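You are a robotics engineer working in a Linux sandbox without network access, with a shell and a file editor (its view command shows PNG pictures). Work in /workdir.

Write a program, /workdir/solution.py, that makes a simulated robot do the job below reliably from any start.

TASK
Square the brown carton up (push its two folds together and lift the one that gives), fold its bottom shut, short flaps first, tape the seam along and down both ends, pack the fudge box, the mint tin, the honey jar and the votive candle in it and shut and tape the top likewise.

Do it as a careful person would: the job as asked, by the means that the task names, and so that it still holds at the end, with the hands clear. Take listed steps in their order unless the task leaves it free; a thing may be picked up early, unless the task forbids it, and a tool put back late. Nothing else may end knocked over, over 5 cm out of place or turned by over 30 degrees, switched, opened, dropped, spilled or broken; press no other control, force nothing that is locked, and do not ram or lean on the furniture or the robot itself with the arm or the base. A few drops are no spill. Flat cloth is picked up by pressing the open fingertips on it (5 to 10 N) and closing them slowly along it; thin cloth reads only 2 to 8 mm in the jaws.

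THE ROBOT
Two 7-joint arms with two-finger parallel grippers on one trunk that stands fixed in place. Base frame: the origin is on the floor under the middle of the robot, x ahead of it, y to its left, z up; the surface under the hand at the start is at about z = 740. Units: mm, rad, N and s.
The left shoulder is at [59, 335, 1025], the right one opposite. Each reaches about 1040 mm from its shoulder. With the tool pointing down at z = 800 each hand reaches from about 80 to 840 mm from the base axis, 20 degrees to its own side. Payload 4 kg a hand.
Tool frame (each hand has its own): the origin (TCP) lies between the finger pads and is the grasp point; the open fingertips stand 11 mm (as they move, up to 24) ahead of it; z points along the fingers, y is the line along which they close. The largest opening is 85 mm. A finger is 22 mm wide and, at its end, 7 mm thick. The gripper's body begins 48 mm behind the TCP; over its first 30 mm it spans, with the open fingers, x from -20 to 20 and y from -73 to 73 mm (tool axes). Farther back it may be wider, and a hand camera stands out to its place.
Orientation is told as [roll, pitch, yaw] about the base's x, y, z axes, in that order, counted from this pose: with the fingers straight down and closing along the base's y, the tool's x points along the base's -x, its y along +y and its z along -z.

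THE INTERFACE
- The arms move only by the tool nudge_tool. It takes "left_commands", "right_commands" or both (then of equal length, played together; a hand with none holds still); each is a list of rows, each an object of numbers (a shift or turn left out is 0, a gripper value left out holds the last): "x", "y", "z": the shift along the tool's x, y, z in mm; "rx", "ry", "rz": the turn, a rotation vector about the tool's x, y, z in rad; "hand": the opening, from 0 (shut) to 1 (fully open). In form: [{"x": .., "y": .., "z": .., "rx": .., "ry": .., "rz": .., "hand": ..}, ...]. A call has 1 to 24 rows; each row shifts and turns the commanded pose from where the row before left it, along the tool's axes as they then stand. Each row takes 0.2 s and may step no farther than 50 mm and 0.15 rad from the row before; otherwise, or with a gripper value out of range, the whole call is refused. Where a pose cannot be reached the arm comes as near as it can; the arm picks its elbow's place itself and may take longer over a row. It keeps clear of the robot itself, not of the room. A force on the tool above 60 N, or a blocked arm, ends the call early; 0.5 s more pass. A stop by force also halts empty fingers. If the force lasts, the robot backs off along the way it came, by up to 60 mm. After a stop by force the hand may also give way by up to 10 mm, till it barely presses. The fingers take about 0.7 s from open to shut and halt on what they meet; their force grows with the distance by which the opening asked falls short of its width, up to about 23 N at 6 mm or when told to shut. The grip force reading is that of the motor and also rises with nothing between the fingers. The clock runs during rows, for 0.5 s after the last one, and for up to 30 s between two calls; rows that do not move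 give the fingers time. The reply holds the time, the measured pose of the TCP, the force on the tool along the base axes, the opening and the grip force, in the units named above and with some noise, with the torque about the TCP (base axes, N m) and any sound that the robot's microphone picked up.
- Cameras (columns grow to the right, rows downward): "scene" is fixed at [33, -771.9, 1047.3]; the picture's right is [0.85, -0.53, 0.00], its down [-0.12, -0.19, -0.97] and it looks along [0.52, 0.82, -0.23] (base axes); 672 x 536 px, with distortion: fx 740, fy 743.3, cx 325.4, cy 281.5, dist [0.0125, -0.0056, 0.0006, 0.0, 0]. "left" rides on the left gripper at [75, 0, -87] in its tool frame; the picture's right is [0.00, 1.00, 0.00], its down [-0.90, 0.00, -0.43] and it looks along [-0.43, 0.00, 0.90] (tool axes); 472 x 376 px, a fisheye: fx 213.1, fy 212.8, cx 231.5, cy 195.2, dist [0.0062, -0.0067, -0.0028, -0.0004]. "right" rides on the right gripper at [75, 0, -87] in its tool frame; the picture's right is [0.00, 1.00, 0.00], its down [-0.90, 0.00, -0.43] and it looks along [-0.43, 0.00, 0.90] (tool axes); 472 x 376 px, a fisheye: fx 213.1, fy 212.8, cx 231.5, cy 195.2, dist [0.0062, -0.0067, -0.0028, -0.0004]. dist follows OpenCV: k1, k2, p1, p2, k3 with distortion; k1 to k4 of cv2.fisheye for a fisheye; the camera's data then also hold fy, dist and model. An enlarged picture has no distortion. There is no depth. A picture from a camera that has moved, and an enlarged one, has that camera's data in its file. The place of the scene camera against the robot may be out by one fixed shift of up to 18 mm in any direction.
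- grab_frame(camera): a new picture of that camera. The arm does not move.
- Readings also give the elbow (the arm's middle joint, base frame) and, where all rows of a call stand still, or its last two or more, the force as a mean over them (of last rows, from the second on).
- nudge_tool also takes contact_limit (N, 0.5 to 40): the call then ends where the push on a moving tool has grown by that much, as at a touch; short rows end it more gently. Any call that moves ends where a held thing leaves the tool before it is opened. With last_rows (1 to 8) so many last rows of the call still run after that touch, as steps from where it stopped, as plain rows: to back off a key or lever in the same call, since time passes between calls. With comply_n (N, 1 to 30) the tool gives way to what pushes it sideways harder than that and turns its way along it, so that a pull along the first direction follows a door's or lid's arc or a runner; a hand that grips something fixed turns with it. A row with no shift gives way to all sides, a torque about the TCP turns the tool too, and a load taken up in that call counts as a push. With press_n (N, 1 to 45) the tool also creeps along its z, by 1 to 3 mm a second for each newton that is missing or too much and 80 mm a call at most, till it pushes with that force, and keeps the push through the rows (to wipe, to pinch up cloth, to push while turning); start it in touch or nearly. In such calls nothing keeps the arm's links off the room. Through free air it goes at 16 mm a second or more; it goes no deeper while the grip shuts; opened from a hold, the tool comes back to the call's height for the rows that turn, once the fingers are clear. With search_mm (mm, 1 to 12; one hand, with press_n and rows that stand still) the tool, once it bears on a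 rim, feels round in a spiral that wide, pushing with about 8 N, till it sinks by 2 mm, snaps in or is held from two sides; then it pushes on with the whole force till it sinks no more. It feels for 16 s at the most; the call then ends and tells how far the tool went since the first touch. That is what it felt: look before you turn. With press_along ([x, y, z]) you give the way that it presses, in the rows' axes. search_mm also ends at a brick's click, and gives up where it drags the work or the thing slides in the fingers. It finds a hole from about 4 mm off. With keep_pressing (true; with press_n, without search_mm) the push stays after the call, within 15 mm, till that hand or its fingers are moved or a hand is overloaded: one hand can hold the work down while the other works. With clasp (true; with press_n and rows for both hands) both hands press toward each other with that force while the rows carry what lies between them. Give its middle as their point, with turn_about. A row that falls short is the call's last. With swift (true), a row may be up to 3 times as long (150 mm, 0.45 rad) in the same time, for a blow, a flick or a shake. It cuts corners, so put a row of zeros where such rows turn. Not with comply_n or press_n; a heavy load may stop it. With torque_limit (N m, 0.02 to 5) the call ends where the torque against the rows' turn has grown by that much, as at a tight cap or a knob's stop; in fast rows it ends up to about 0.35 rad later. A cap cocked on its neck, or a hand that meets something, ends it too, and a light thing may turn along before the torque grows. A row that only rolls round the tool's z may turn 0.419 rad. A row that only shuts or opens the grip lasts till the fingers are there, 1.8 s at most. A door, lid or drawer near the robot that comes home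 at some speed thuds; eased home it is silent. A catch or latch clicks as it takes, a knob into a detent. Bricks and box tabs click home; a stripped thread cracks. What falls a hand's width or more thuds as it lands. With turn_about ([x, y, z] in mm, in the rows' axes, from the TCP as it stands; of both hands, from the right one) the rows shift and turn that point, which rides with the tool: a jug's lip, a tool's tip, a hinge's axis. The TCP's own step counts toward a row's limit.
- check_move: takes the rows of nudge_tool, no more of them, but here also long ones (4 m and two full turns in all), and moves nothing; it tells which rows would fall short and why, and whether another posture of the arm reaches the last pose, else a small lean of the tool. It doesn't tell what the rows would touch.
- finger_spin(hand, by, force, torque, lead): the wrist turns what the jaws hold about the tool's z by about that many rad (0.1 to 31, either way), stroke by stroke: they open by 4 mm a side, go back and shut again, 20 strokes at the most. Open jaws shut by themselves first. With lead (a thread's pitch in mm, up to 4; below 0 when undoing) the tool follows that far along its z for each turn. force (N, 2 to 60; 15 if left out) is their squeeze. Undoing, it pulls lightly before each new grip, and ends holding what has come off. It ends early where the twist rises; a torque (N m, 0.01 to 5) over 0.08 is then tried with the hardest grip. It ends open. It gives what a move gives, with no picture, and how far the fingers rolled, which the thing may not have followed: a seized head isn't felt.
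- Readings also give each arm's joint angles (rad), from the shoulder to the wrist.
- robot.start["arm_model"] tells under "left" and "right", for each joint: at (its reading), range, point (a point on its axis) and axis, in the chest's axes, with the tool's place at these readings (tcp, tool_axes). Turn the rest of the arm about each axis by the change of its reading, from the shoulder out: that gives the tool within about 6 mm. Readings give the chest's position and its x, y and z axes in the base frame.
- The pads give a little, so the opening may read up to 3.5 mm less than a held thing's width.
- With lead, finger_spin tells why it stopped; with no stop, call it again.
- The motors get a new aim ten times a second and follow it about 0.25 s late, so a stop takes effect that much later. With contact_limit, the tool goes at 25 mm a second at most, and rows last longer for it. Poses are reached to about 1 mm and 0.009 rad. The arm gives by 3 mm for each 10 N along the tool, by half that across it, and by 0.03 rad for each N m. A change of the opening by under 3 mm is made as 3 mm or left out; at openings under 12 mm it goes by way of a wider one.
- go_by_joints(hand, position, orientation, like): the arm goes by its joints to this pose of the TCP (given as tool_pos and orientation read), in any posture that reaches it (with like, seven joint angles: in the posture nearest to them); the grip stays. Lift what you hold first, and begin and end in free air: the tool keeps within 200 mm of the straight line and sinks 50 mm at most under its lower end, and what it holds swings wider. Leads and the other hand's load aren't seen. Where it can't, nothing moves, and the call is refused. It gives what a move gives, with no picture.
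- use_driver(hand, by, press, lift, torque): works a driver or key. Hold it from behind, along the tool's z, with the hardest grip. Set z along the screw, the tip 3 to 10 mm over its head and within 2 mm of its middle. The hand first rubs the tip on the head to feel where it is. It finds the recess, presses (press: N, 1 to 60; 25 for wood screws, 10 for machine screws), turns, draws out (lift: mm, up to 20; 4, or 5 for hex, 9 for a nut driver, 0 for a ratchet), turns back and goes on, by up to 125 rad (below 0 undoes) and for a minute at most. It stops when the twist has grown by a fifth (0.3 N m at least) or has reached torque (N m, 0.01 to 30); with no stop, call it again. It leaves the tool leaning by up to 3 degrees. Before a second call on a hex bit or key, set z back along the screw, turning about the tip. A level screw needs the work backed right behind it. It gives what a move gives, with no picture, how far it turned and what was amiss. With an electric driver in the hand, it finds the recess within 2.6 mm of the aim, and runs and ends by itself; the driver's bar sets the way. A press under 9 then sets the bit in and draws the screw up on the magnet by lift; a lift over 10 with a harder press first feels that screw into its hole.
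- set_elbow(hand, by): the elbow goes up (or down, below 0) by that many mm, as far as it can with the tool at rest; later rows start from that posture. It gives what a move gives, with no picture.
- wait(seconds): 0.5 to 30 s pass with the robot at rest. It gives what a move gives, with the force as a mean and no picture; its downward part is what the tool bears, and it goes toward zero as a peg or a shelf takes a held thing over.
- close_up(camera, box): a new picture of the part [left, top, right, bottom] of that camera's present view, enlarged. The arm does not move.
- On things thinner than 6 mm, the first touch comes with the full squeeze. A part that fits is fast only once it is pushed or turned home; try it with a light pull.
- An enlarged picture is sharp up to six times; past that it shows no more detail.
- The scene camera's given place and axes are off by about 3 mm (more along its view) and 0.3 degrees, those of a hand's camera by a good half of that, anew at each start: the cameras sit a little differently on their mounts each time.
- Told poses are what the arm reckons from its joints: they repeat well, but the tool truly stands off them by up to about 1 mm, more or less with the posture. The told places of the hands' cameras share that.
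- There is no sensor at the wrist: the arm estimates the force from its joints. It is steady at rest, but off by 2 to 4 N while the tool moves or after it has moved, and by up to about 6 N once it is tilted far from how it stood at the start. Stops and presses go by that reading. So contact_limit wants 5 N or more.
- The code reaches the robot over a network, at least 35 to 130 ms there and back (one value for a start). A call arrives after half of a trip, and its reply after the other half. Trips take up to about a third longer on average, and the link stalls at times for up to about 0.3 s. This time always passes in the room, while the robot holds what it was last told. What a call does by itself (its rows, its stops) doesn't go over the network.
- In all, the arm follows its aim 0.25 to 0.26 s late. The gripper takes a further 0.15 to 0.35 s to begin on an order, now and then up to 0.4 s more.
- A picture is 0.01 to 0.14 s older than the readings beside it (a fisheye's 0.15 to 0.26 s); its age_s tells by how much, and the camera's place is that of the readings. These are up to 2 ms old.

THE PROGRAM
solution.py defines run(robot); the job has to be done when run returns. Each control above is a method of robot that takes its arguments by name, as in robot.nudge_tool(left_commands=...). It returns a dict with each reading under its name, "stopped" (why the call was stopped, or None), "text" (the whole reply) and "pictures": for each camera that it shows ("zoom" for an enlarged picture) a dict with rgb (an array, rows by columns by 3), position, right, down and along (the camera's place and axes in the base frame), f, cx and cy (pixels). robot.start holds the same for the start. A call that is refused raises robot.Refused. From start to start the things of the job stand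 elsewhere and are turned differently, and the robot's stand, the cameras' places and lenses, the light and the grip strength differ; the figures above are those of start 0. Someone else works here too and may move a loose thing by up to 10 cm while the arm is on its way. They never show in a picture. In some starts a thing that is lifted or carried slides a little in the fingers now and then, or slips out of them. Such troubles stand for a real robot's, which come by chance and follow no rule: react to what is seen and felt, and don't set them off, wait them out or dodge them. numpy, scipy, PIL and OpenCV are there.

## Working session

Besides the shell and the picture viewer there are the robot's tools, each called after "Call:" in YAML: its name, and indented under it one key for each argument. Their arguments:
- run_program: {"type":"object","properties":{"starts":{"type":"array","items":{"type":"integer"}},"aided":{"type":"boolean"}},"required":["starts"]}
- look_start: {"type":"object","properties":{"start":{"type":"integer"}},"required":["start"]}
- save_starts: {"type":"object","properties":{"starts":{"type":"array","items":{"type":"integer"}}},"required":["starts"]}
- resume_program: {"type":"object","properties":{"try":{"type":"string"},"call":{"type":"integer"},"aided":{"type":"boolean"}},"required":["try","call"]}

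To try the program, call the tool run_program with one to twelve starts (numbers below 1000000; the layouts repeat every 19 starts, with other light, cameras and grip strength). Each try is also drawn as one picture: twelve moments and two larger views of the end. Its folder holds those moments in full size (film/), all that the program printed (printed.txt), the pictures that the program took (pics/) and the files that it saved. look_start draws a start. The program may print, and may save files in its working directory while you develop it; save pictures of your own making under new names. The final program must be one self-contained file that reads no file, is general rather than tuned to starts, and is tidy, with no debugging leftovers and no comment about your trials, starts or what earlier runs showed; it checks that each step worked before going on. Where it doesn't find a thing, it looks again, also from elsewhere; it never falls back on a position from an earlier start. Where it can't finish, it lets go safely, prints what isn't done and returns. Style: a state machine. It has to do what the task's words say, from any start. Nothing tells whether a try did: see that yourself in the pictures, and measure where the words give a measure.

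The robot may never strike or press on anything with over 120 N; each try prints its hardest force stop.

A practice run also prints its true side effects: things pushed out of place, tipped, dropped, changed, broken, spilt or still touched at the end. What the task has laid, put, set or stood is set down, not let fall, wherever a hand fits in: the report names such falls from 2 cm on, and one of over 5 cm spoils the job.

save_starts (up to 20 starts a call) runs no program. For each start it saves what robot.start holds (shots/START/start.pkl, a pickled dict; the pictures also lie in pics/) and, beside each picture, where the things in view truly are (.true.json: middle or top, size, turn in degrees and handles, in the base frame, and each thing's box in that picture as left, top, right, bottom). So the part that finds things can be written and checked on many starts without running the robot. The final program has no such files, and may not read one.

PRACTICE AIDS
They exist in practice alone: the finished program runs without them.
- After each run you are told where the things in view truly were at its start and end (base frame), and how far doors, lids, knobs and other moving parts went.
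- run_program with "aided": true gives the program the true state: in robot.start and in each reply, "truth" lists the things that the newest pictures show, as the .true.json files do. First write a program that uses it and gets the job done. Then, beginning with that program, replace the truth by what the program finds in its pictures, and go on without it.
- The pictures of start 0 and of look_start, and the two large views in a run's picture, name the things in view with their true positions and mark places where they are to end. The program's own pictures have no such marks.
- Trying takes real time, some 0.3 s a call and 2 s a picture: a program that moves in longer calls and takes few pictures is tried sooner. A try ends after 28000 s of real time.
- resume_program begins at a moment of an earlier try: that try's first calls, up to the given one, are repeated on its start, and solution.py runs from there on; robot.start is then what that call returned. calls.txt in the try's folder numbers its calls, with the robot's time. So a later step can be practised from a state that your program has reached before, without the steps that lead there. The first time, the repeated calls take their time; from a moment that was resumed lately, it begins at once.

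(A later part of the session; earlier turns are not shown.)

Call:
run_program:
  starts: [132,133,134,135,136,137,138,139,140,141,142,143]

```text
start 132: the program ran to its end; ended at 742 s after 378 calls; force stops 0; side effects: none; picture: runs/083_start132/film.png
truly, at the start (base frame, mm): brown carton middle [426.0, -175.0, 742.0], turned -100.0 degrees; fudge box middle [563.0, 183.0, 755.0], turned -95.0 degrees; brown carton inside top [382.0, -167.0, 818.0], turned -100.0 degrees; mint tin middle [288.0, 199.0, 752.0], turned -7.0 degrees; honey jar middle [516.0, 86.0, 761.0], turned 23.0 degrees; votive candle middle [509.0, -9.0, 759.0], turned 11.0 degrees; brown carton back top flap middle [488.0, -338.0, 751.0], turned to 0.0 degrees (shut 90.0, open 0.0); brown carton back wall middle [400.0, -323.0, 751.0], turned to 178.0 degrees (shut 90.0, open 0.0); brown carton right wall middle [394.0, -357.0, 744.0], turned to 2.0 degrees (shut 90.0, open 0.0); brown carton back bottom flap middle [313.0, -308.0, 751.0], turned to 0.0 degrees (shut 90.0, open 0.0); brown carton front top flap middle [513.0, -190.0, 742.0], turned to 0.0 degrees (shut 90.0, open 0.0); brown carton left top flap middle [515.0, -155.0, 748.0], turned to 0.0 degrees (shut 90.0, open 0.0); brown carton right bottom flap middle [311.0, -343.0, 744.0], turned to -0.0 degrees (shut 90.0, open 0.0); brown carton left wall middle [432.0, -140.0, 748.0], turned to 2.0 degrees (shut 90.0, open 0.0); brown carton front bottom flap middle [338.0, -160.0, 742.0], turned to 0.0 degrees (shut 90.0, open 0.0); leaflet middle [729.0, -200.0, 873.0], turned -90.0 degrees
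truly, at the end (base frame, mm): brown carton middle [519.0, -201.0, 792.0], turned -88.0 degrees; green tape gun middle [394.0, -540.0, 769.0], turned 9.0 degrees; brown carton right top flap middle [443.0, -280.0, 839.0], turned to 90.7 degrees (shut 90.0, open 0.0); brown carton left top flap middle [441.0, -133.0, 838.0], turned to 91.2 degrees (shut 90.0, open 0.0); brown carton left wall middle [438.0, -95.0, 792.0], turned to 87.4 degrees (shut 90.0, open 0.0); brown carton right wall middle [446.0, -319.0, 792.0], turned to 87.4 degrees (shut 90.0, open 0.0); brown carton back top flap middle [404.0, -211.0, 843.0], turned to 90.2 degrees (shut 90.0, open 0.0); brown carton front top flap middle [481.0, -202.0, 843.0], turned to 90.3 degrees (shut 90.0, open 0.0); brown carton back wall middle [366.0, -213.0, 792.0], turned to 92.6 degrees (shut 90.0, open 0.0)
truly, parts that move: brown carton back top flap turns from 90 (shut) to 0 (open) degrees: 0 at the start, 0 to 90.3 on the way, 90.2 at the end; brown carton back wall turns from 90 (shut) to 0 (open) degrees: 178 at the start, 45 to 178 on the way, 92.6 at the end; brown carton right wall turns from 90 (shut) to 0 (open) degrees: 2 at the start, 2 to 135 on the way, 87.4 at the end; brown carton back bottom flap turns from 90 (shut) to 0 (open) degrees: 0 at the start, 0 to 90.4 on the way, 90 at the end; brown carton front top flap turns from 90 (shut) to 0 (open) degrees: 0 at the start, 0 to 90.3 on the way, 90.3 at the end; brown carton left top flap turns from 90 (shut) to 0 (open) degrees: 0 at the start, 0 to 151.6 on the way, 91.2 at the end; brown carton right bottom flap turns from 90 (shut) to 0 (open) degrees: -0 at the start, -0 to 151.9 on the way, 89.7 at the end; brown carton left wall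 turns from 90 (shut) to 0 (open) degrees: 2 at the start, 2 to 135 on the way, 87.4 at the end
The carton is packed and taped.

start 133: the program ran to its end; ended at 818 s after 452 calls; force stops 0; side effects: none; picture: runs/083_start133/film.png
truly, at the start (base frame, mm): brown carton middle [431.0, -118.0, 742.0], turned -86.0 degrees; fudge box middle [535.0, 70.0, 755.0], turned -25.0 degrees; brown carton inside top [386.0, -121.0, 818.0], turned -86.0 degrees; mint tin middle [408.0, 101.0, 752.0], turned 139.0 degrees; honey jar middle [459.0, 184.0, 761.0], turned -97.0 degrees; votive candle middle [539.0, 174.0, 759.0], turned -90.0 degrees; brown carton back top flap middle [530.0, -261.0, 751.0], turned to 0.0 degrees (shut 90.0, open 0.0); brown carton back wall middle [442.0, -268.0, 751.0], turned to 178.0 degrees (shut 90.0, open 0.0); brown carton right top flap middle [529.0, -297.0, 744.0], turned to -0.0 degrees (shut 90.0, open 0.0); brown carton right wall middle [444.0, -303.0, 744.0], turned to 2.0 degrees (shut 90.0, open 0.0); brown carton back bottom flap middle [353.0, -274.0, 751.0], turned to 0.0 degrees (shut 90.0, open 0.0); brown carton right bottom flap middle [359.0, -309.0, 744.0], turned to -0.0 degrees (shut 90.0, open 0.0); brown carton front top flap middle [519.0, -112.0, 742.0], turned to 0.0 degrees (shut 90.0, open 0.0); green tape gun middle [527.0, -513.0, 769.0], turned 36.0 degrees; brown carton left top flap middle [513.0, -77.0, 748.0], turned to 0.0 degrees (shut 90.0, open 0.0); brown carton left wall middle [428.0, -83.0, 748.0], turned to 2.0 degrees (shut 90.0, open 0.0)
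truly, at the end (base frame, mm): brown carton middle [522.0, -193.0, 792.0], turned -88.0 degrees; green tape gun middle [532.0, -507.0, 769.0], turned 36.0 degrees; brown carton left top flap middle [444.0, -124.0, 838.0], turned to 92.0 degrees (shut 90.0, open 0.0); brown carton right top flap middle [446.0, -272.0, 839.0], turned to 90.6 degrees (shut 90.0, open 0.0); brown carton left wall middle [442.0, -86.0, 792.0], turned to 87.5 degrees (shut 90.0, open 0.0); brown carton right wall middle [448.0, -310.0, 792.0], turned to 87.5 degrees (shut 90.0, open 0.0); brown carton back top flap middle [407.0, -202.0, 843.0], turned to 90.2 degrees (shut 90.0, open 0.0); brown carton front top flap middle [484.0, -194.0, 843.0], turned to 90.4 degrees (shut 90.0, open 0.0)
truly, parts that move: brown carton back top flap turns from 90 (shut) to 0 (open) degrees: 0 at the start, 0 to 90.4 on the way, 90.2 at the end; brown carton back wall turns from 90 (shut) to 0 (open) degrees: 178 at the start, 45 to 178 on the way, 92.5 at the end; brown carton right top flap turns from 90 (shut) to 0 (open) degrees: -0 at the start, -0 to 150.6 on the way, 90.6 at the end; brown carton right wall turns from 90 (shut) to 0 (open) degrees: 2 at the start, 2 to 135 on the way, 87.5 at the end; brown carton back bottom flap turns from 90 (shut) to 0 (open) degrees: 0 at the start, 0 to 90.4 on the way, 90 at the end; brown carton right bottom flap turns from 90 (shut) to 0 (open) degrees: -0 at the start, -0 to 152.3 on the way, 89.7 at the end; brown carton front top flap turns from 90 (shut) to 0 (open) degrees: 0 at the start, 0 to 90.4 on the way, 90.4 at the end; brown carton left top flap turns from 90 (shut) to 0 (open) degrees: 0 at the start, 0 to 152.8 on the way, 92 at the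 end
tape (bottom): the tape gun slipped out of the right hand
pack (top): the mint tin slipped out of the left hand
pack (top): the honey jar has been moved
The carton is packed and taped.

start 134: the program ran to its end; ended at 730 s after 374 calls; force stops 0; side effects: none; picture: runs/083_start134/film.png
truly, at the start (base frame, mm): brown carton middle [387.0, -66.0, 742.0], turned -114.0 degrees; fudge box middle [497.0, 124.0, 755.0], turned 94.0 degrees; brown carton inside top [347.0, -48.0, 818.0], turned -114.0 degrees; mint tin middle [487.0, 236.0, 752.0], turned 107.0 degrees; honey jar middle [610.0, 76.0, 761.0], turned 104.0 degrees; votive candle middle [394.0, 161.0, 759.0], turned -100.0 degrees; brown carton front top flap middle [469.0, -102.0, 742.0], turned to 0.0 degrees (shut 90.0, open 0.0); brown carton back top flap middle [408.0, -239.0, 751.0], turned to 0.0 degrees (shut 90.0, open 0.0); brown carton left top flap middle [479.0, -69.0, 748.0], turned to 0.0 degrees (shut 90.0, open 0.0); leaflet middle [761.0, -134.0, 873.0], turned -90.0 degrees; brown carton back wall middle [326.0, -203.0, 751.0], turned to 178.0 degrees (shut 90.0, open 0.0); brown carton left wall middle [402.0, -34.0, 748.0], turned to 2.0 degrees (shut 90.0, open 0.0); brown carton front bottom flap middle [306.0, -30.0, 742.0], turned to 0.0 degrees (shut 90.0, open 0.0); brown carton left bottom flap middle [324.0, 0.0, 748.0], turned to 0.0 degrees (shut 90.0, open 0.0); brown carton back bottom flap middle [245.0, -167.0, 751.0], turned to 0.0 degrees (shut 90.0, open 0.0); brown carton right bottom flap middle [235.0, -201.0, 744.0], turned to -0.0 degrees (shut 90.0, open 0.0)
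truly, at the end (base frame, mm): brown carton middle [524.0, -193.0, 792.0], turned -90.0 degrees; green tape gun middle [425.0, -522.0, 769.0], turned 8.0 degrees; brown carton right top flap middle [446.0, -270.0, 839.0], turned to 90.6 degrees (shut 90.0, open 0.0); brown carton left top flap middle [448.0, -123.0, 838.0], turned to 92.0 degrees (shut 90.0, open 0.0); brown carton right wall middle [448.0, -308.0, 792.0], turned to 87.5 degrees (shut 90.0, open 0.0); brown carton left wall middle [446.0, -85.0, 792.0], turned to 87.5 degrees (shut 90.0, open 0.0); brown carton back top flap middle [408.0, -200.0, 843.0], turned to 90.2 degrees (shut 90.0, open 0.0); brown carton front top flap middle [485.0, -193.0, 843.0], turned to 90.3 degrees (shut 90.0, open 0.0); brown carton back wall middle [370.0, -200.0, 792.0], turned to 92.5 degrees (shut 90.0, open 0.0)
truly, parts that move: brown carton front top flap turns from 90 (shut) to 0 (open) degrees: 0 at the start, 0 to 90.4 on the way, 90.3 at the end; brown carton back top flap turns from 90 (shut) to 0 (open) degrees: 0 at the start, 0 to 90.4 on the way, 90.2 at the end; brown carton left top flap turns from 90 (shut) to 0 (open) degrees: 0 at the start, 0 to 152.8 on the way, 92 at the end; brown carton back wall turns from 90 (shut) to 0 (open) degrees: 178 at the start, 45 to 178 on the way, 92.5 at the end; brown carton left wall turns from 90 (shut) to 0 (open) degrees: 2 at the start, 2 to 135 on the way, 87.5 at the end; brown carton front bottom flap turns from 90 (shut) to 0 (open) degrees: 0 at the start, 0 to 90.3 on the way, 90 at the end; brown carton left bottom flap turns from 90 (shut) to 0 (open) degrees: 0 at the start, 0 to 151 on the way, 89.7 at the end; brown carton back bottom flap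 turns from 90 (shut) to 0 (open) degrees: 0 at the start, 0 to 90.4 on the way, 90 at the end
The carton is packed and taped.

start 135: the program ran to its end; ended at 761 s after 416 calls; force stops 0; side effects: none; picture: runs/083_start135/film.png
truly, at the start (base frame, mm): brown carton middle [543.0, -250.0, 742.0], turned -78.0 degrees; fudge box middle [636.0, 8.0, 755.0], turned -19.0 degrees; brown carton inside top [499.0, -259.0, 818.0], turned -78.0 degrees; mint tin middle [429.0, 150.0, 752.0], turned -139.0 degrees; honey jar middle [517.0, -81.0, 761.0], turned -180.0 degrees; votive candle middle [418.0, -17.0, 759.0], turned 120.0 degrees; brown carton back bottom flap middle [487.0, -415.0, 751.0], turned to 0.0 degrees (shut 90.0, open 0.0); brown carton front bottom flap middle [456.0, -269.0, 742.0], turned to 0.0 degrees (shut 90.0, open 0.0); brown carton left bottom flap middle [453.0, -233.0, 748.0], turned to 0.0 degrees (shut 90.0, open 0.0); brown carton back wall middle [574.0, -397.0, 751.0], turned to 178.0 degrees (shut 90.0, open 0.0); brown carton left wall middle [536.0, -216.0, 748.0], turned to 2.0 degrees (shut 90.0, open 0.0); brown carton right bottom flap middle [498.0, -449.0, 744.0], turned to -0.0 degrees (shut 90.0, open 0.0); brown carton right wall middle [581.0, -431.0, 744.0], turned to 2.0 degrees (shut 90.0, open 0.0); brown carton back top flap middle [661.0, -378.0, 751.0], turned to 0.0 degrees (shut 90.0, open 0.0); brown carton front top flap middle [630.0, -232.0, 742.0], turned to 0.0 degrees (shut 90.0, open 0.0); brown carton left top flap middle [619.0, -198.0, 748.0], turned to 0.0 degrees (shut 90.0, open 0.0)
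truly, at the end (base frame, mm): brown carton middle [520.0, -276.0, 792.0], turned -89.0 degrees; green tape gun middle [471.0, -644.0, 769.0], turned -3.0 degrees; brown carton right top flap middle [442.0, -353.0, 839.0], turned to 90.6 degrees (shut 90.0, open 0.0); brown carton right wall middle [444.0, -392.0, 792.0], turned to 87.4 degrees (shut 90.0, open 0.0); brown carton left top flap middle [444.0, -206.0, 838.0], turned to 91.4 degrees (shut 90.0, open 0.0); brown carton left wall middle [442.0, -168.0, 792.0], turned to 87.4 degrees (shut 90.0, open 0.0); brown carton back top flap middle [405.0, -283.0, 843.0], turned to 90.2 degrees (shut 90.0, open 0.0); brown carton front top flap middle [482.0, -276.0, 843.0], turned to 90.3 degrees (shut 90.0, open 0.0); brown carton back wall middle [366.0, -284.0, 792.0], turned to 92.6 degrees (shut 90.0, open 0.0)
truly, parts that move: brown carton back bottom flap turns from 90 (shut) to 0 (open) degrees: 0 at the start, 0 to 90.4 on the way, 90 at the end; brown carton front bottom flap turns from 90 (shut) to 0 (open) degrees: 0 at the start, 0 to 90.3 on the way, 90 at the end; brown carton left bottom flap turns from 90 (shut) to 0 (open) degrees: 0 at the start, 0 to 150.1 on the way, 89.7 at the end; brown carton back wall turns from 90 (shut) to 0 (open) degrees: 178 at the start, 45 to 178 on the way, 92.6 at the end; brown carton left wall turns from 90 (shut) to 0 (open) degrees: 2 at the start, 2 to 135 on the way, 87.4 at the end; brown carton right bottom flap turns from 90 (shut) to 0 (open) degrees: -0 at the start, -0 to 153.4 on the way, 89.7 at the end; brown carton right wall turns from 90 (shut) to 0 (open) degrees: 2 at the start, 2 to 135 on the way, 87.4 at the end; brown carton back top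 flap turns from 90 (shut) to 0 (open) degrees: 0 at the start, 0 to 90.3 on the way, 90.2 at the end
pack (top): the fudge box slipped out of the right hand
pack (top): the fudge box cannot be grasped where it lies
The carton is packed and taped.

start 136: the program ran to its end; ended at 736 s after 374 calls; force stops 0; side effects: none; picture: runs/083_start136/film.png
truly, at the start (base frame, mm): brown carton middle [392.0, -99.0, 742.0], turned -86.0 degrees; fudge box middle [490.0, 198.0, 755.0], turned 110.0 degrees; brown carton inside top [348.0, -103.0, 818.0], turned -86.0 degrees; mint tin middle [384.0, 156.0, 752.0], turned -149.0 degrees; honey jar middle [376.0, 245.0, 761.0], turned 41.0 degrees; votive candle middle [620.0, 64.0, 759.0], turned -145.0 degrees; brown carton back wall middle [403.0, -249.0, 751.0], turned to 178.0 degrees (shut 90.0, open 0.0); brown carton back top flap middle [492.0, -242.0, 751.0], turned to 0.0 degrees (shut 90.0, open 0.0); brown carton back bottom flap middle [315.0, -256.0, 751.0], turned to 0.0 degrees (shut 90.0, open 0.0); brown carton left wall middle [389.0, -64.0, 748.0], turned to 2.0 degrees (shut 90.0, open 0.0); brown carton front top flap middle [481.0, -93.0, 742.0], turned to 0.0 degrees (shut 90.0, open 0.0); brown carton left top flap middle [474.0, -58.0, 748.0], turned to 0.0 degrees (shut 90.0, open 0.0); brown carton front bottom flap middle [303.0, -106.0, 742.0], turned to 0.0 degrees (shut 90.0, open 0.0); brown carton left bottom flap middle [305.0, -71.0, 748.0], turned to 0.0 degrees (shut 90.0, open 0.0)
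truly, at the end (base frame, mm): brown carton middle [522.0, -191.0, 792.0], turned -89.0 degrees; green tape gun middle [560.0, -514.0, 769.0], turned 2.0 degrees; brown carton right top flap middle [446.0, -269.0, 839.0], turned to 90.6 degrees (shut 90.0, open 0.0); brown carton left top flap middle [446.0, -122.0, 839.0], turned to 90.8 degrees (shut 90.0, open 0.0); brown carton right wall middle [448.0, -307.0, 792.0], turned to 87.4 degrees (shut 90.0, open 0.0); brown carton left wall middle [443.0, -84.0, 792.0], turned to 87.4 degrees (shut 90.0, open 0.0); brown carton back top flap middle [407.0, -200.0, 843.0], turned to 90.2 degrees (shut 90.0, open 0.0); brown carton front top flap middle [484.0, -191.0, 843.0], turned to 90.3 degrees (shut 90.0, open 0.0); brown carton back wall middle [369.0, -200.0, 792.0], turned to 92.6 degrees (shut 90.0, open 0.0)
truly, parts that move: brown carton back wall turns from 90 (shut) to 0 (open) degrees: 178 at the start, 45 to 178 on the way, 92.6 at the end; brown carton back top flap turns from 90 (shut) to 0 (open) degrees: 0 at the start, 0 to 90.4 on the way, 90.2 at the end; brown carton back bottom flap turns from 90 (shut) to 0 (open) degrees: 0 at the start, 0 to 90.3 on the way, 90 at the end; brown carton left wall turns from 90 (shut) to 0 (open) degrees: 2 at the start, 2 to 135 on the way, 87.4 at the end; brown carton front top flap turns from 90 (shut) to 0 (open) degrees: 0 at the start, 0 to 90.4 on the way, 90.3 at the end; brown carton left top flap turns from 90 (shut) to 0 (open) degrees: 0 at the start, 0 to 150.9 on the way, 90.8 at the end; brown carton front bottom flap turns from 90 (shut) to 0 (open) degrees: 0 at the start, 0 to 90.4 on the way, 90 at the end; brown carton left bottom flap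 turns from 90 (shut) to 0 (open) degrees: 0 at the start, 0 to 152 on the way, 89.7 at the end
The carton is packed and taped.

start 137: the program ran to its end; ended at 1126 s after 567 calls; force stops 0; side effects: none; picture: runs/083_start137/film.png
truly, at the start (base frame, mm): brown carton middle [374.0, -35.0, 742.0], turned -92.0 degrees; fudge box middle [603.0, 212.0, 755.0], turned 156.0 degrees; brown carton inside top [330.0, -33.0, 818.0], turned -92.0 degrees; mint tin middle [361.0, 170.0, 752.0], turned -12.0 degrees; honey jar middle [269.0, 194.0, 761.0], turned -107.0 degrees; votive candle middle [381.0, 281.0, 759.0], turned 18.0 degrees; leaflet middle [671.0, -88.0, 873.0], turned -92.0 degrees; brown carton back top flap middle [458.0, -188.0, 751.0], turned to 0.0 degrees (shut 90.0, open 0.0); brown carton front top flap middle [463.0, -38.0, 742.0], turned to 0.0 degrees (shut 90.0, open 0.0); brown carton left top flap middle [460.0, -3.0, 748.0], turned to 0.0 degrees (shut 90.0, open 0.0); brown carton back wall middle [369.0, -185.0, 751.0], turned to 178.0 degrees (shut 90.0, open 0.0); brown carton left wall middle [375.0, 0.0, 748.0], turned to 2.0 degrees (shut 90.0, open 0.0); brown carton back bottom flap middle [281.0, -182.0, 751.0], turned to 0.0 degrees (shut 90.0, open 0.0); green tape gun middle [415.0, -397.0, 769.0], turned -4.0 degrees; brown carton front bottom flap middle [286.0, -32.0, 742.0], turned to 0.0 degrees (shut 90.0, open 0.0); brown carton left bottom flap middle [291.0, 3.0, 748.0], turned to 0.0 degrees (shut 90.0, open 0.0)
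truly, at the end (base frame, mm): brown carton middle [472.0, -154.0, 792.0], turned -88.0 degrees; green tape gun middle [424.0, -421.0, 769.0], turned -6.0 degrees; brown carton right top flap middle [396.0, -233.0, 839.0], turned to 90.8 degrees (shut 90.0, open 0.0); brown carton right wall middle [399.0, -272.0, 792.0], turned to 87.5 degrees (shut 90.0, open 0.0); brown carton left top flap middle [395.0, -86.0, 837.0], turned to 93.0 degrees (shut 90.0, open 0.0); brown carton left wall middle [392.0, -48.0, 792.0], turned to 87.5 degrees (shut 90.0, open 0.0); brown carton back top flap middle [357.0, -164.0, 843.0], turned to 90.2 degrees (shut 90.0, open 0.0); brown carton front top flap middle [434.0, -155.0, 843.0], turned to 90.4 degrees (shut 90.0, open 0.0)
truly, parts that move: brown carton back top flap turns from 90 (shut) to 0 (open) degrees: 0 at the start, 0 to 90.4 on the way, 90.2 at the end; brown carton front top flap turns from 90 (shut) to 0 (open) degrees: 0 at the start, -0.1 to 90.4 on the way, 90.4 at the end; brown carton left top flap turns from 90 (shut) to 0 (open) degrees: 0 at the start, 0 to 154.5 on the way, 93 at the end; brown carton back wall turns from 90 (shut) to 0 (open) degrees: 178 at the start, 45 to 178 on the way, 92.5 at the end; brown carton left wall turns from 90 (shut) to 0 (open) degrees: 2 at the start, 2 to 135 on the way, 87.5 at the end; brown carton back bottom flap turns from 90 (shut) to 0 (open) degrees: 0 at the start, 0 to 90.4 on the way, 90 at the end; brown carton front bottom flap turns from 90 (shut) to 0 (open) degrees: 0 at the start, 0 to 90.4 on the way, 90 at the end; brown carton left bottom flap turns from 90 (shut) to 0 (open) degrees: 0 at the start, 0 to 152.5 on the way, 89.7 at the end
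tape (top): right hand out of reach, approached as far as the arm can: row 12 (row 12: the arm would meet the robot's body; short by 13.0 mm and 0.052 rad)
tape (top): right hand out of reach, approached as far as the arm can: row 12 (row 12: the arm would meet the robot's body; short by 13.0 mm and 0.052 rad)
tape (top): right hand out of reach, approached as far as the arm can: row 12 (row 12: the arm would meet the robot's body; short by 13.0 mm and 0.052 rad)
The carton is packed and taped.

start 138: the program ran to its end; ended at 699 s after 368 calls; force stops 0; side effects: none; picture: runs/083_start138/film.png
truly, at the start (base frame, mm): brown carton middle [417.0, -267.0, 742.0], turned -86.0 degrees; fudge box middle [464.0, -42.0, 755.0], turned 66.0 degrees; brown carton inside top [372.0, -270.0, 818.0], turned -86.0 degrees; mint tin middle [452.0, 122.0, 752.0], turned -136.0 degrees; honey jar middle [294.0, -90.0, 761.0], turned 102.0 degrees; votive candle middle [295.0, 16.0, 759.0], turned 15.0 degrees; green tape gun middle [454.0, -636.0, 769.0], turned 5.0 degrees; brown carton right top flap middle [514.0, -446.0, 744.0], turned to -0.0 degrees (shut 90.0, open 0.0); brown carton right wall middle [430.0, -452.0, 744.0], turned to 2.0 degrees (shut 90.0, open 0.0); brown carton back top flap middle [516.0, -411.0, 751.0], turned to 0.0 degrees (shut 90.0, open 0.0); brown carton back wall middle [427.0, -417.0, 751.0], turned to 178.0 degrees (shut 90.0, open 0.0); brown carton right bottom flap middle [345.0, -458.0, 744.0], turned to -0.0 degrees (shut 90.0, open 0.0); brown carton back bottom flap middle [339.0, -423.0, 751.0], turned to 0.0 degrees (shut 90.0, open 0.0); leaflet middle [748.0, -205.0, 873.0], turned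 -80.0 degrees; brown carton left top flap middle [499.0, -226.0, 748.0], turned to 0.0 degrees (shut 90.0, open 0.0); brown carton front top flap middle [505.0, -261.0, 742.0], turned to 0.0 degrees (shut 90.0, open 0.0)
truly, at the end (base frame, mm): brown carton middle [531.0, -246.0, 792.0], turned -90.0 degrees; green tape gun middle [456.0, -634.0, 769.0], turned 5.0 degrees; brown carton right top flap middle [453.0, -323.0, 839.0], turned to 90.6 degrees (shut 90.0, open 0.0); brown carton left top flap middle [455.0, -176.0, 838.0], turned to 91.7 degrees (shut 90.0, open 0.0); brown carton right wall middle [454.0, -361.0, 792.0], turned to 87.5 degrees (shut 90.0, open 0.0); brown carton left wall middle [454.0, -138.0, 792.0], turned to 87.5 degrees (shut 90.0, open 0.0); brown carton back top flap middle [415.0, -253.0, 843.0], turned to 90.2 degrees (shut 90.0, open 0.0); brown carton front top flap middle [493.0, -246.0, 843.0], turned to 90.3 degrees (shut 90.0, open 0.0)
truly, parts that move: brown carton right top flap turns from 90 (shut) to 0 (open) degrees: -0 at the start, -0 to 150.6 on the way, 90.6 at the end; brown carton right wall turns from 90 (shut) to 0 (open) degrees: 2 at the start, 2 to 135 on the way, 87.5 at the end; brown carton back top flap turns from 90 (shut) to 0 (open) degrees: 0 at the start, -0.1 to 90.4 on the way, 90.2 at the end; brown carton back wall turns from 90 (shut) to 0 (open) degrees: 178 at the start, 45 to 178 on the way, 92.5 at the end; brown carton right bottom flap turns from 90 (shut) to 0 (open) degrees: -0 at the start, -0 to 153.4 on the way, 89.7 at the end; brown carton back bottom flap turns from 90 (shut) to 0 (open) degrees: 0 at the start, 0 to 90.4 on the way, 90 at the end; brown carton left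 top flap turns from 90 (shut) to 0 (open) degrees: 0 at the start, 0 to 152.5 on the way, 91.7 at the end; brown carton front top flap turns from 90 (shut) to 0 (open) degrees: 0 at the start, -0.3 to 90.4 on the way, 90.3 at the end
The carton is packed and taped.

start 139: the program ran to its end; ended at 721 s after 383 calls; force stops 0; side effects: none; picture: runs/083_start139/film.png
truly, at the start (base frame, mm): fudge box middle [465.0, 105.0, 755.0], turned -111.0 degrees; brown carton inside top [390.0, -125.0, 818.0], turned -90.0 degrees; mint tin middle [608.0, -8.0, 752.0], turned -43.0 degrees; honey jar middle [637.0, 164.0, 761.0], turned -59.0 degrees; votive candle middle [367.0, 227.0, 759.0], turned -26.0 degrees; brown carton back top flap middle [524.0, -275.0, 751.0], turned to 0.0 degrees (shut 90.0, open 0.0); brown carton front top flap middle [524.0, -125.0, 742.0], turned to 0.0 degrees (shut 90.0, open 0.0); brown carton back wall middle [435.0, -275.0, 751.0], turned to 178.0 degrees (shut 90.0, open 0.0); brown carton left top flap middle [520.0, -90.0, 748.0], turned to 0.0 degrees (shut 90.0, open 0.0); brown carton right top flap middle [520.0, -310.0, 744.0], turned to -0.0 degrees (shut 90.0, open 0.0); brown carton left wall middle [435.0, -90.0, 748.0], turned to 2.0 degrees (shut 90.0, open 0.0); brown carton right wall middle [435.0, -310.0, 744.0], turned to 2.0 degrees (shut 90.0, open 0.0); brown carton back bottom flap middle [346.0, -275.0, 751.0], turned to 0.0 degrees (shut 90.0, open 0.0); brown carton front bottom flap middle [346.0, -125.0, 742.0], turned to 0.0 degrees (shut 90.0, open 0.0); leaflet middle [779.0, -200.0, 873.0], turned -90.0 degrees; brown carton left bottom flap middle [350.0,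 -90.0, 748.0], turned to 0.0 degrees (shut 90.0, open 0.0)
truly, at the end (base frame, mm): brown carton middle [522.0, -194.0, 792.0], turned -88.0 degrees; green tape gun middle [454.0, -542.0, 769.0], turned 10.0 degrees; brown carton right top flap middle [446.0, -273.0, 839.0], turned to 90.5 degrees (shut 90.0, open 0.0); brown carton left top flap middle [445.0, -126.0, 838.0], turned to 92.1 degrees (shut 90.0, open 0.0); brown carton right wall middle [449.0, -311.0, 792.0], turned to 87.5 degrees (shut 90.0, open 0.0); brown carton left wall middle [442.0, -88.0, 792.0], turned to 87.5 degrees (shut 90.0, open 0.0); brown carton back top flap middle [407.0, -204.0, 843.0], turned to 90.2 degrees (shut 90.0, open 0.0); brown carton front top flap middle [484.0, -195.0, 843.0], turned to 90.4 degrees (shut 90.0, open 0.0); brown carton back wall middle [369.0, -205.0, 792.0], turned to 92.5 degrees (shut 90.0, open 0.0)
truly, parts that move: brown carton back top flap turns from 90 (shut) to 0 (open) degrees: 0 at the start, 0 to 90.4 on the way, 90.2 at the end; brown carton front top flap turns from 90 (shut) to 0 (open) degrees: 0 at the start, 0 to 90.4 on the way, 90.4 at the end; brown carton back wall turns from 90 (shut) to 0 (open) degrees: 178 at the start, 45 to 178 on the way, 92.5 at the end; brown carton left top flap turns from 90 (shut) to 0 (open) degrees: 0 at the start, 0 to 153.2 on the way, 92.1 at the end; brown carton right top flap turns from 90 (shut) to 0 (open) degrees: -0 at the start, -0 to 150.4 on the way, 90.5 at the end; brown carton left wall turns from 90 (shut) to 0 (open) degrees: 2 at the start, 2 to 135 on the way, 87.5 at the end; brown carton right wall turns from 90 (shut) to 0 (open) degrees: 2 at the start, 2 to 135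 on the way, 87.5 at the end; brown carton back bottom flap turns from 90 (shut) to 0 (open) degrees: 0 at the start, 0 to 90.4 on the way, 90 at the end
pack (top): the mint tin slipped out of the left hand
The carton is packed and taped.

start 140: the program ran to its end; ended at 726 s after 375 calls; force stops 0; side effects: none; picture: runs/083_start140/film.png
truly, at the start (base frame, mm): brown carton middle [502.0, -146.0, 742.0], turned -113.0 degrees; fudge box middle [540.0, 170.0, 755.0], turned 110.0 degrees; brown carton inside top [461.0, -129.0, 818.0], turned -113.0 degrees; mint tin middle [455.0, 71.0, 752.0], turned -73.0 degrees; honey jar middle [565.0, 45.0, 761.0], turned 3.0 degrees; votive candle middle [656.0, 103.0, 759.0], turned 38.0 degrees; brown carton back top flap middle [525.0, -319.0, 751.0], turned to 0.0 degrees (shut 90.0, open 0.0); brown carton back wall middle [444.0, -284.0, 751.0], turned to 178.0 degrees (shut 90.0, open 0.0); brown carton front top flap middle [584.0, -181.0, 742.0], turned to 0.0 degrees (shut 90.0, open 0.0); brown carton left top flap middle [594.0, -147.0, 748.0], turned to 0.0 degrees (shut 90.0, open 0.0); brown carton back bottom flap middle [362.0, -249.0, 751.0], turned to 0.0 degrees (shut 90.0, open 0.0); brown carton right bottom flap middle [352.0, -283.0, 744.0], turned to -0.0 degrees (shut 90.0, open 0.0); brown carton left wall middle [516.0, -114.0, 748.0], turned to 2.0 degrees (shut 90.0, open 0.0); brown carton front bottom flap middle [421.0, -111.0, 742.0], turned to 0.0 degrees (shut 90.0, open 0.0); brown carton left bottom flap middle [438.0, -81.0, 748.0], turned to 0.0 degrees (shut 90.0, open 0.0); leaflet middle [854.0, -205.0, 873.0], turned -88.0 degrees
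truly, at the end (base frame, mm): brown carton middle [518.0, -195.0, 792.0], turned -88.0 degrees; brown carton right top flap middle [442.0, -275.0, 839.0], turned to 90.6 degrees (shut 90.0, open 0.0); brown carton left top flap middle [441.0, -127.0, 838.0], turned to 92.0 degrees (shut 90.0, open 0.0); green tape gun middle [560.0, -680.0, 769.0], turned 28.0 degrees; brown carton left wall middle [438.0, -89.0, 792.0], turned to 87.4 degrees (shut 90.0, open 0.0); brown carton right wall middle [444.0, -313.0, 792.0], turned to 87.4 degrees (shut 90.0, open 0.0); brown carton back top flap middle [403.0, -205.0, 843.0], turned to 90.2 degrees (shut 90.0, open 0.0); brown carton front top flap middle [480.0, -197.0, 843.0], turned to 90.4 degrees (shut 90.0, open 0.0); brown carton back wall middle [365.0, -206.0, 792.0], turned to 92.6 degrees (shut 90.0, open 0.0)
truly, parts that move: brown carton back top flap turns from 90 (shut) to 0 (open) degrees: 0 at the start, 0 to 90.4 on the way, 90.2 at the end; brown carton back wall turns from 90 (shut) to 0 (open) degrees: 178 at the start, 45 to 178 on the way, 92.6 at the end; brown carton front top flap turns from 90 (shut) to 0 (open) degrees: 0 at the start, -0.1 to 90.4 on the way, 90.4 at the end; brown carton left top flap turns from 90 (shut) to 0 (open) degrees: 0 at the start, 0 to 152.9 on the way, 92 at the end; brown carton back bottom flap turns from 90 (shut) to 0 (open) degrees: 0 at the start, 0 to 90.4 on the way, 90 at the end; brown carton right bottom flap turns from 90 (shut) to 0 (open) degrees: -0 at the start, -0 to 152.3 on the way, 89.7 at the end; brown carton left wall turns from 90 (shut) to 0 (open) degrees: 2 at the start, 2 to 135 on the way, 87.4 at the end; brown carton front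 bottom flap turns from 90 (shut) to 0 (open) degrees: 0 at the start, 0 to 90.4 on the way, 90 at the end
The carton is packed and taped.

start 141: the program ran to its end; ended at 980 s after 500 calls; force stops 0; side effects: none; picture: runs/083_start141/film.png
truly, at the start (base frame, mm): brown carton middle [385.0, -75.0, 742.0], turned -90.0 degrees; fudge box middle [570.0, 153.0, 755.0], turned -160.0 degrees; brown carton inside top [340.0, -75.0, 818.0], turned -90.0 degrees; mint tin middle [381.0, 174.0, 752.0], turned -168.0 degrees; honey jar middle [494.0, 275.0, 761.0], turned 158.0 degrees; votive candle middle [243.0, 197.0, 759.0], turned -108.0 degrees; leaflet middle [729.0, -150.0, 873.0], turned -90.0 degrees; brown carton front top flap middle [474.0, -75.0, 742.0], turned to 0.0 degrees (shut 90.0, open 0.0); brown carton left top flap middle [470.0, -40.0, 748.0], turned to 0.0 degrees (shut 90.0, open 0.0); brown carton back top flap middle [474.0, -225.0, 751.0], turned to 0.0 degrees (shut 90.0, open 0.0); brown carton left wall middle [385.0, -40.0, 748.0], turned to 2.0 degrees (shut 90.0, open 0.0); brown carton back wall middle [385.0, -225.0, 751.0], turned to 178.0 degrees (shut 90.0, open 0.0); marker pen middle [820.0, 350.0, 749.0], turned -58.0 degrees; brown carton left bottom flap middle [300.0, -40.0, 748.0], turned to 0.0 degrees (shut 90.0, open 0.0); brown carton front bottom flap middle [296.0, -75.0, 742.0], turned to 0.0 degrees (shut 90.0, open 0.0); brown carton back bottom flap middle [296.0, -225.0, 751.0], turned to 0.0 degrees (shut 90.0, open 0.0)
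truly, at the end (base frame, mm): brown carton middle [526.0, -195.0, 792.0], turned -89.0 degrees; green tape gun middle [391.0, -488.0, 769.0], turned 10.0 degrees; brown carton left top flap middle [450.0, -125.0, 839.0], turned to 90.0 degrees (shut 90.0, open 0.0); brown carton right top flap middle [449.0, -273.0, 839.0], turned to 90.8 degrees (shut 90.0, open 0.0); brown carton left wall middle [448.0, -87.0, 792.0], turned to 87.5 degrees (shut 90.0, open 0.0); brown carton right wall middle [451.0, -311.0, 792.0], turned to 87.5 degrees (shut 90.0, open 0.0); brown carton back top flap middle [411.0, -203.0, 843.0], turned to 90.2 degrees (shut 90.0, open 0.0); brown carton front top flap middle [488.0, -195.0, 843.0], turned to 90.3 degrees (shut 90.0, open 0.0)
truly, parts that move: brown carton front top flap turns from 90 (shut) to 0 (open) degrees: 0 at the start, 0 to 90.3 on the way, 90.3 at the end; brown carton left top flap turns from 90 (shut) to 0 (open) degrees: 0 at the start, 0 to 146.8 on the way, 90 at the end; brown carton back top flap turns from 90 (shut) to 0 (open) degrees: 0 at the start, 0 to 90.4 on the way, 90.2 at the end; brown carton left wall turns from 90 (shut) to 0 (open) degrees: 2 at the start, 2 to 135 on the way, 87.5 at the end; brown carton back wall turns from 90 (shut) to 0 (open) degrees: 178 at the start, 45 to 178 on the way, 92.5 at the end; brown carton left bottom flap turns from 90 (shut) to 0 (open) degrees: 0 at the start, 0 to 149.8 on the way, 89.7 at the end; brown carton front bottom flap turns from 90 (shut) to 0 (open) degrees: 0 at the start, 0 to 90.3 on the way, 90 at the end; brown carton back bottom flap turns from 90 (shut) to 0 (open) degrees: 0 at the start, 0 to 90.3 on the way, 90 at the end
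tape (bottom): the tape gun slipped out of the right hand
spot_gun (bottom): the tape gun does not lie where it did
tape (bottom): the tape gun slipped out of the right hand
spot_gun (bottom): the tape gun does not lie where it did
The carton is packed and taped.

start 142: the program ran to its end; ended at 545 s after 348 calls; force stops 0; side effects: none; picture: runs/083_start142/film.png
truly, at the start (base frame, mm): brown carton middle [566.0, 84.0, 742.0], turned -95.0 degrees; fudge box middle [519.0, 400.0, 755.0], turned -129.0 degrees; brown carton inside top [522.0, 88.0, 818.0], turned -95.0 degrees; mint tin middle [371.0, 146.0, 752.0], turned 138.0 degrees; honey jar middle [661.0, 246.0, 761.0], turned 72.0 degrees; votive candle middle [583.0, 252.0, 759.0], turned 179.0 degrees; brown carton back bottom flap middle [465.0, -58.0, 751.0], turned to 0.0 degrees (shut 90.0, open 0.0); brown carton right bottom flap middle [466.0, -94.0, 744.0], turned to -0.0 degrees (shut 90.0, open 0.0); brown carton back wall middle [554.0, -66.0, 751.0], turned to 178.0 degrees (shut 90.0, open 0.0); brown carton front bottom flap middle [478.0, 91.0, 742.0], turned to 0.0 degrees (shut 90.0, open 0.0); brown carton back top flap middle [642.0, -73.0, 751.0], turned to 0.0 degrees (shut 90.0, open 0.0); brown carton left bottom flap middle [484.0, 126.0, 748.0], turned to 0.0 degrees (shut 90.0, open 0.0); brown carton left wall middle [569.0, 119.0, 748.0], turned to 2.0 degrees (shut 90.0, open 0.0); brown carton front top flap middle [655.0, 77.0, 742.0], turned to 0.0 degrees (shut 90.0, open 0.0); brown carton left top flap middle [654.0, 112.0, 748.0], turned to 0.0 degrees (shut 90.0, open 0.0); leaflet middle [809.0, -126.0, 873.0], turned -90.0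 degrees
truly, at the end (base frame, mm): brown carton middle [360.0, -178.0, 866.0], turned -83.0 degrees; fudge box middle [519.0, 400.0, 755.0], turned -129.0 degrees; brown carton inside top [436.0, -168.0, 911.0], turned -83.0 degrees; mint tin middle [371.0, 146.0, 752.0], turned 138.0 degrees; honey jar middle [661.0, 246.0, 761.0], turned 72.0 degrees; votive candle middle [583.0, 252.0, 759.0], turned 179.0 degrees; brown carton right bottom flap middle [447.0, -244.0, 912.0], turned to 92.1 degrees (shut 90.0, open 0.0); brown carton right wall middle [450.0, -282.0, 866.0], turned to 87.4 degrees (shut 90.0, open 0.0); green tape gun middle [558.0, -452.0, 769.0], turned -171.0 degrees; brown carton left wall middle [422.0, -60.0, 866.0], turned to 87.4 degrees (shut 90.0, open 0.0); brown carton left bottom flap middle [425.0, -98.0, 912.0], turned to 91.9 degrees (shut 90.0, open 0.0); brown carton back bottom flap middle [475.0, -170.0, 917.0], turned to 90.4 degrees (shut 90.0, open 0.0); brown carton back wall middle [513.0, -165.0, 866.0], turned to 92.6 degrees (shut 90.0, open 0.0); brown carton right top flap middle [450.0, -282.0, 782.0], turned to -0.1 degrees (shut 90.0, open 0.0); brown carton front bottom flap middle [397.0, -173.0, 917.0], turned to 90.3 degrees (shut 90.0, open 0.0); brown carton left top flap middle [422.0, -60.0, 782.0], turned to 0.0 degrees (shut 90.0, open 0.0)
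truly, parts that move: brown carton back bottom flap turns from 90 (shut) to 0 (open) degrees: 0 at the start, 0 to 90.4 on the way, 90.4 at the end; brown carton right bottom flap turns from 90 (shut) to 0 (open) degrees: -0 at the start, -0 to 152.9 on the way, 92.1 at the end; brown carton back wall turns from 90 (shut) to 0 (open) degrees: 178 at the start, 45 to 178 on the way, 92.6 at the end; brown carton front bottom flap turns from 90 (shut) to 0 (open) degrees: 0 at the start, 0 to 90.4 on the way, 90.3 at the end; brown carton back top flap turns from 90 (shut) to 0 (open) degrees: 0 at the start, 0 to 2 on the way, 1.6 at the end; brown carton left bottom flap turns from 90 (shut) to 0 (open) degrees: 0 at the start, 0 to 152.6 on the way, 91.9 at the end; brown carton left wall turns from 90 (shut) to 0 (open) degrees: 2 at the start, 2 to 135 on the way, 87.4 at the end; brown carton front top flap turns from 90 (shut) to 0 (open) degrees: 0 at the start, 0 to 1.5 on the way, 0.7 at the end
tape (bottom): the tape gun slipped out of the right hand
spot_gun (bottom): the tape gun does not lie where it did
spot_gun (bottom): the tape gun does not lie where it did
spot_gun (bottom): the tape gun does not lie where it did
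spot_gun (bottom): the tape gun does not lie where it did
spot_gun (bottom): the tape gun does not lie where it did
spot_gun (bottom): the tape gun does not lie where it did
spot_gun (bottom): the tape gun does not lie where it did
spot_gun (bottom): the tape gun does not lie where it did
spot_gun (bottom): the tape gun does not lie where it did
Not done: turn the carton over, pack the fudge box, pack the mint tin, pack the honey jar, pack the votive candle, fold the top shut, tape the top

start 143: the program ran to its end; ended at 759 s after 393 calls; force stops 0; side effects: none; picture: runs/083_start143/film.png
truly, at the start (base frame, mm): brown carton middle [494.0, -64.0, 742.0], turned -96.0 degrees; fudge box middle [672.0, 163.0, 755.0], turned -94.0 degrees; brown carton inside top [450.0, -59.0, 818.0], turned -96.0 degrees; mint tin middle [508.0, 191.0, 752.0], turned 98.0 degrees; honey jar middle [660.0, 296.0, 761.0], turned 48.0 degrees; votive candle middle [502.0, 307.0, 759.0], turned 74.0 degrees; brown carton back wall middle [478.0, -213.0, 751.0], turned to 178.0 degrees (shut 90.0, open 0.0); brown carton back top flap middle [566.0, -223.0, 751.0], turned to 0.0 degrees (shut 90.0, open 0.0); brown carton back bottom flap middle [390.0, -204.0, 751.0], turned to 0.0 degrees (shut 90.0, open 0.0); brown carton front top flap middle [582.0, -74.0, 742.0], turned to 0.0 degrees (shut 90.0, open 0.0); brown carton left wall middle [498.0, -29.0, 748.0], turned to 2.0 degrees (shut 90.0, open 0.0); brown carton left top flap middle [582.0, -38.0, 748.0], turned to 0.0 degrees (shut 90.0, open 0.0); brown carton front bottom flap middle [406.0, -55.0, 742.0], turned to 0.0 degrees (shut 90.0, open 0.0); brown carton left bottom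 flap middle [413.0, -20.0, 748.0], turned to 0.0 degrees (shut 90.0, open 0.0); green tape gun middle [573.0, -412.0, 769.0], turned -6.0 degrees; leaflet middle [853.0, 1.0, 873.0], turned -87.0 degrees
truly, at the end (base frame, mm): brown carton middle [524.0, -185.0, 792.0], turned -89.0 degrees; brown carton right top flap middle [446.0, -263.0, 839.0], turned to 90.6 degrees (shut 90.0, open 0.0); brown carton right wall middle [448.0, -301.0, 792.0], turned to 87.5 degrees (shut 90.0, open 0.0); brown carton left top flap middle [448.0, -116.0, 837.0], turned to 92.5 degrees (shut 90.0, open 0.0); brown carton left wall middle [446.0, -78.0, 792.0], turned to 87.5 degrees (shut 90.0, open 0.0); green tape gun middle [576.0, -417.0, 769.0], turned -7.0 degrees; brown carton back top flap middle [409.0, -193.0, 843.0], turned to 90.2 degrees (shut 90.0, open 0.0); brown carton front top flap middle [486.0, -186.0, 843.0], turned to 90.4 degrees (shut 90.0, open 0.0); brown carton back wall middle [370.0, -193.0, 792.0], turned to 92.5 degrees (shut 90.0, open 0.0)
truly, parts that move: brown carton back wall turns from 90 (shut) to 0 (open) degrees: 178 at the start, 45 to 178 on the way, 92.5 at the end; brown carton back top flap turns from 90 (shut) to 0 (open) degrees: 0 at the start, 0 to 90.4 on the way, 90.2 at the end; brown carton back bottom flap turns from 90 (shut) to 0 (open) degrees: 0 at the start, 0 to 90.4 on the way, 90 at the end; brown carton front top flap turns from 90 (shut) to 0 (open) degrees: 0 at the start, 0 to 90.4 on the way, 90.4 at the end; brown carton left wall turns from 90 (shut) to 0 (open) degrees: 2 at the start, 2 to 135 on the way, 87.5 at the end; brown carton left top flap turns from 90 (shut) to 0 (open) degrees: 0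 at the start, 0 to 153.9 on the way, 92.5 at the end; brown carton front bottom flap turns from 90 (shut) to 0 (open) degrees: 0 at the start, 0 to 90.4 on the way, 90 at the end; brown carton left bottom flap turns from 90 (shut) to 0 (open) degrees: 0 at the start, 0 to 152.2 on the way, 89.7 at the end
pack (top): the fudge box has been moved
The carton is packed and taped.
```

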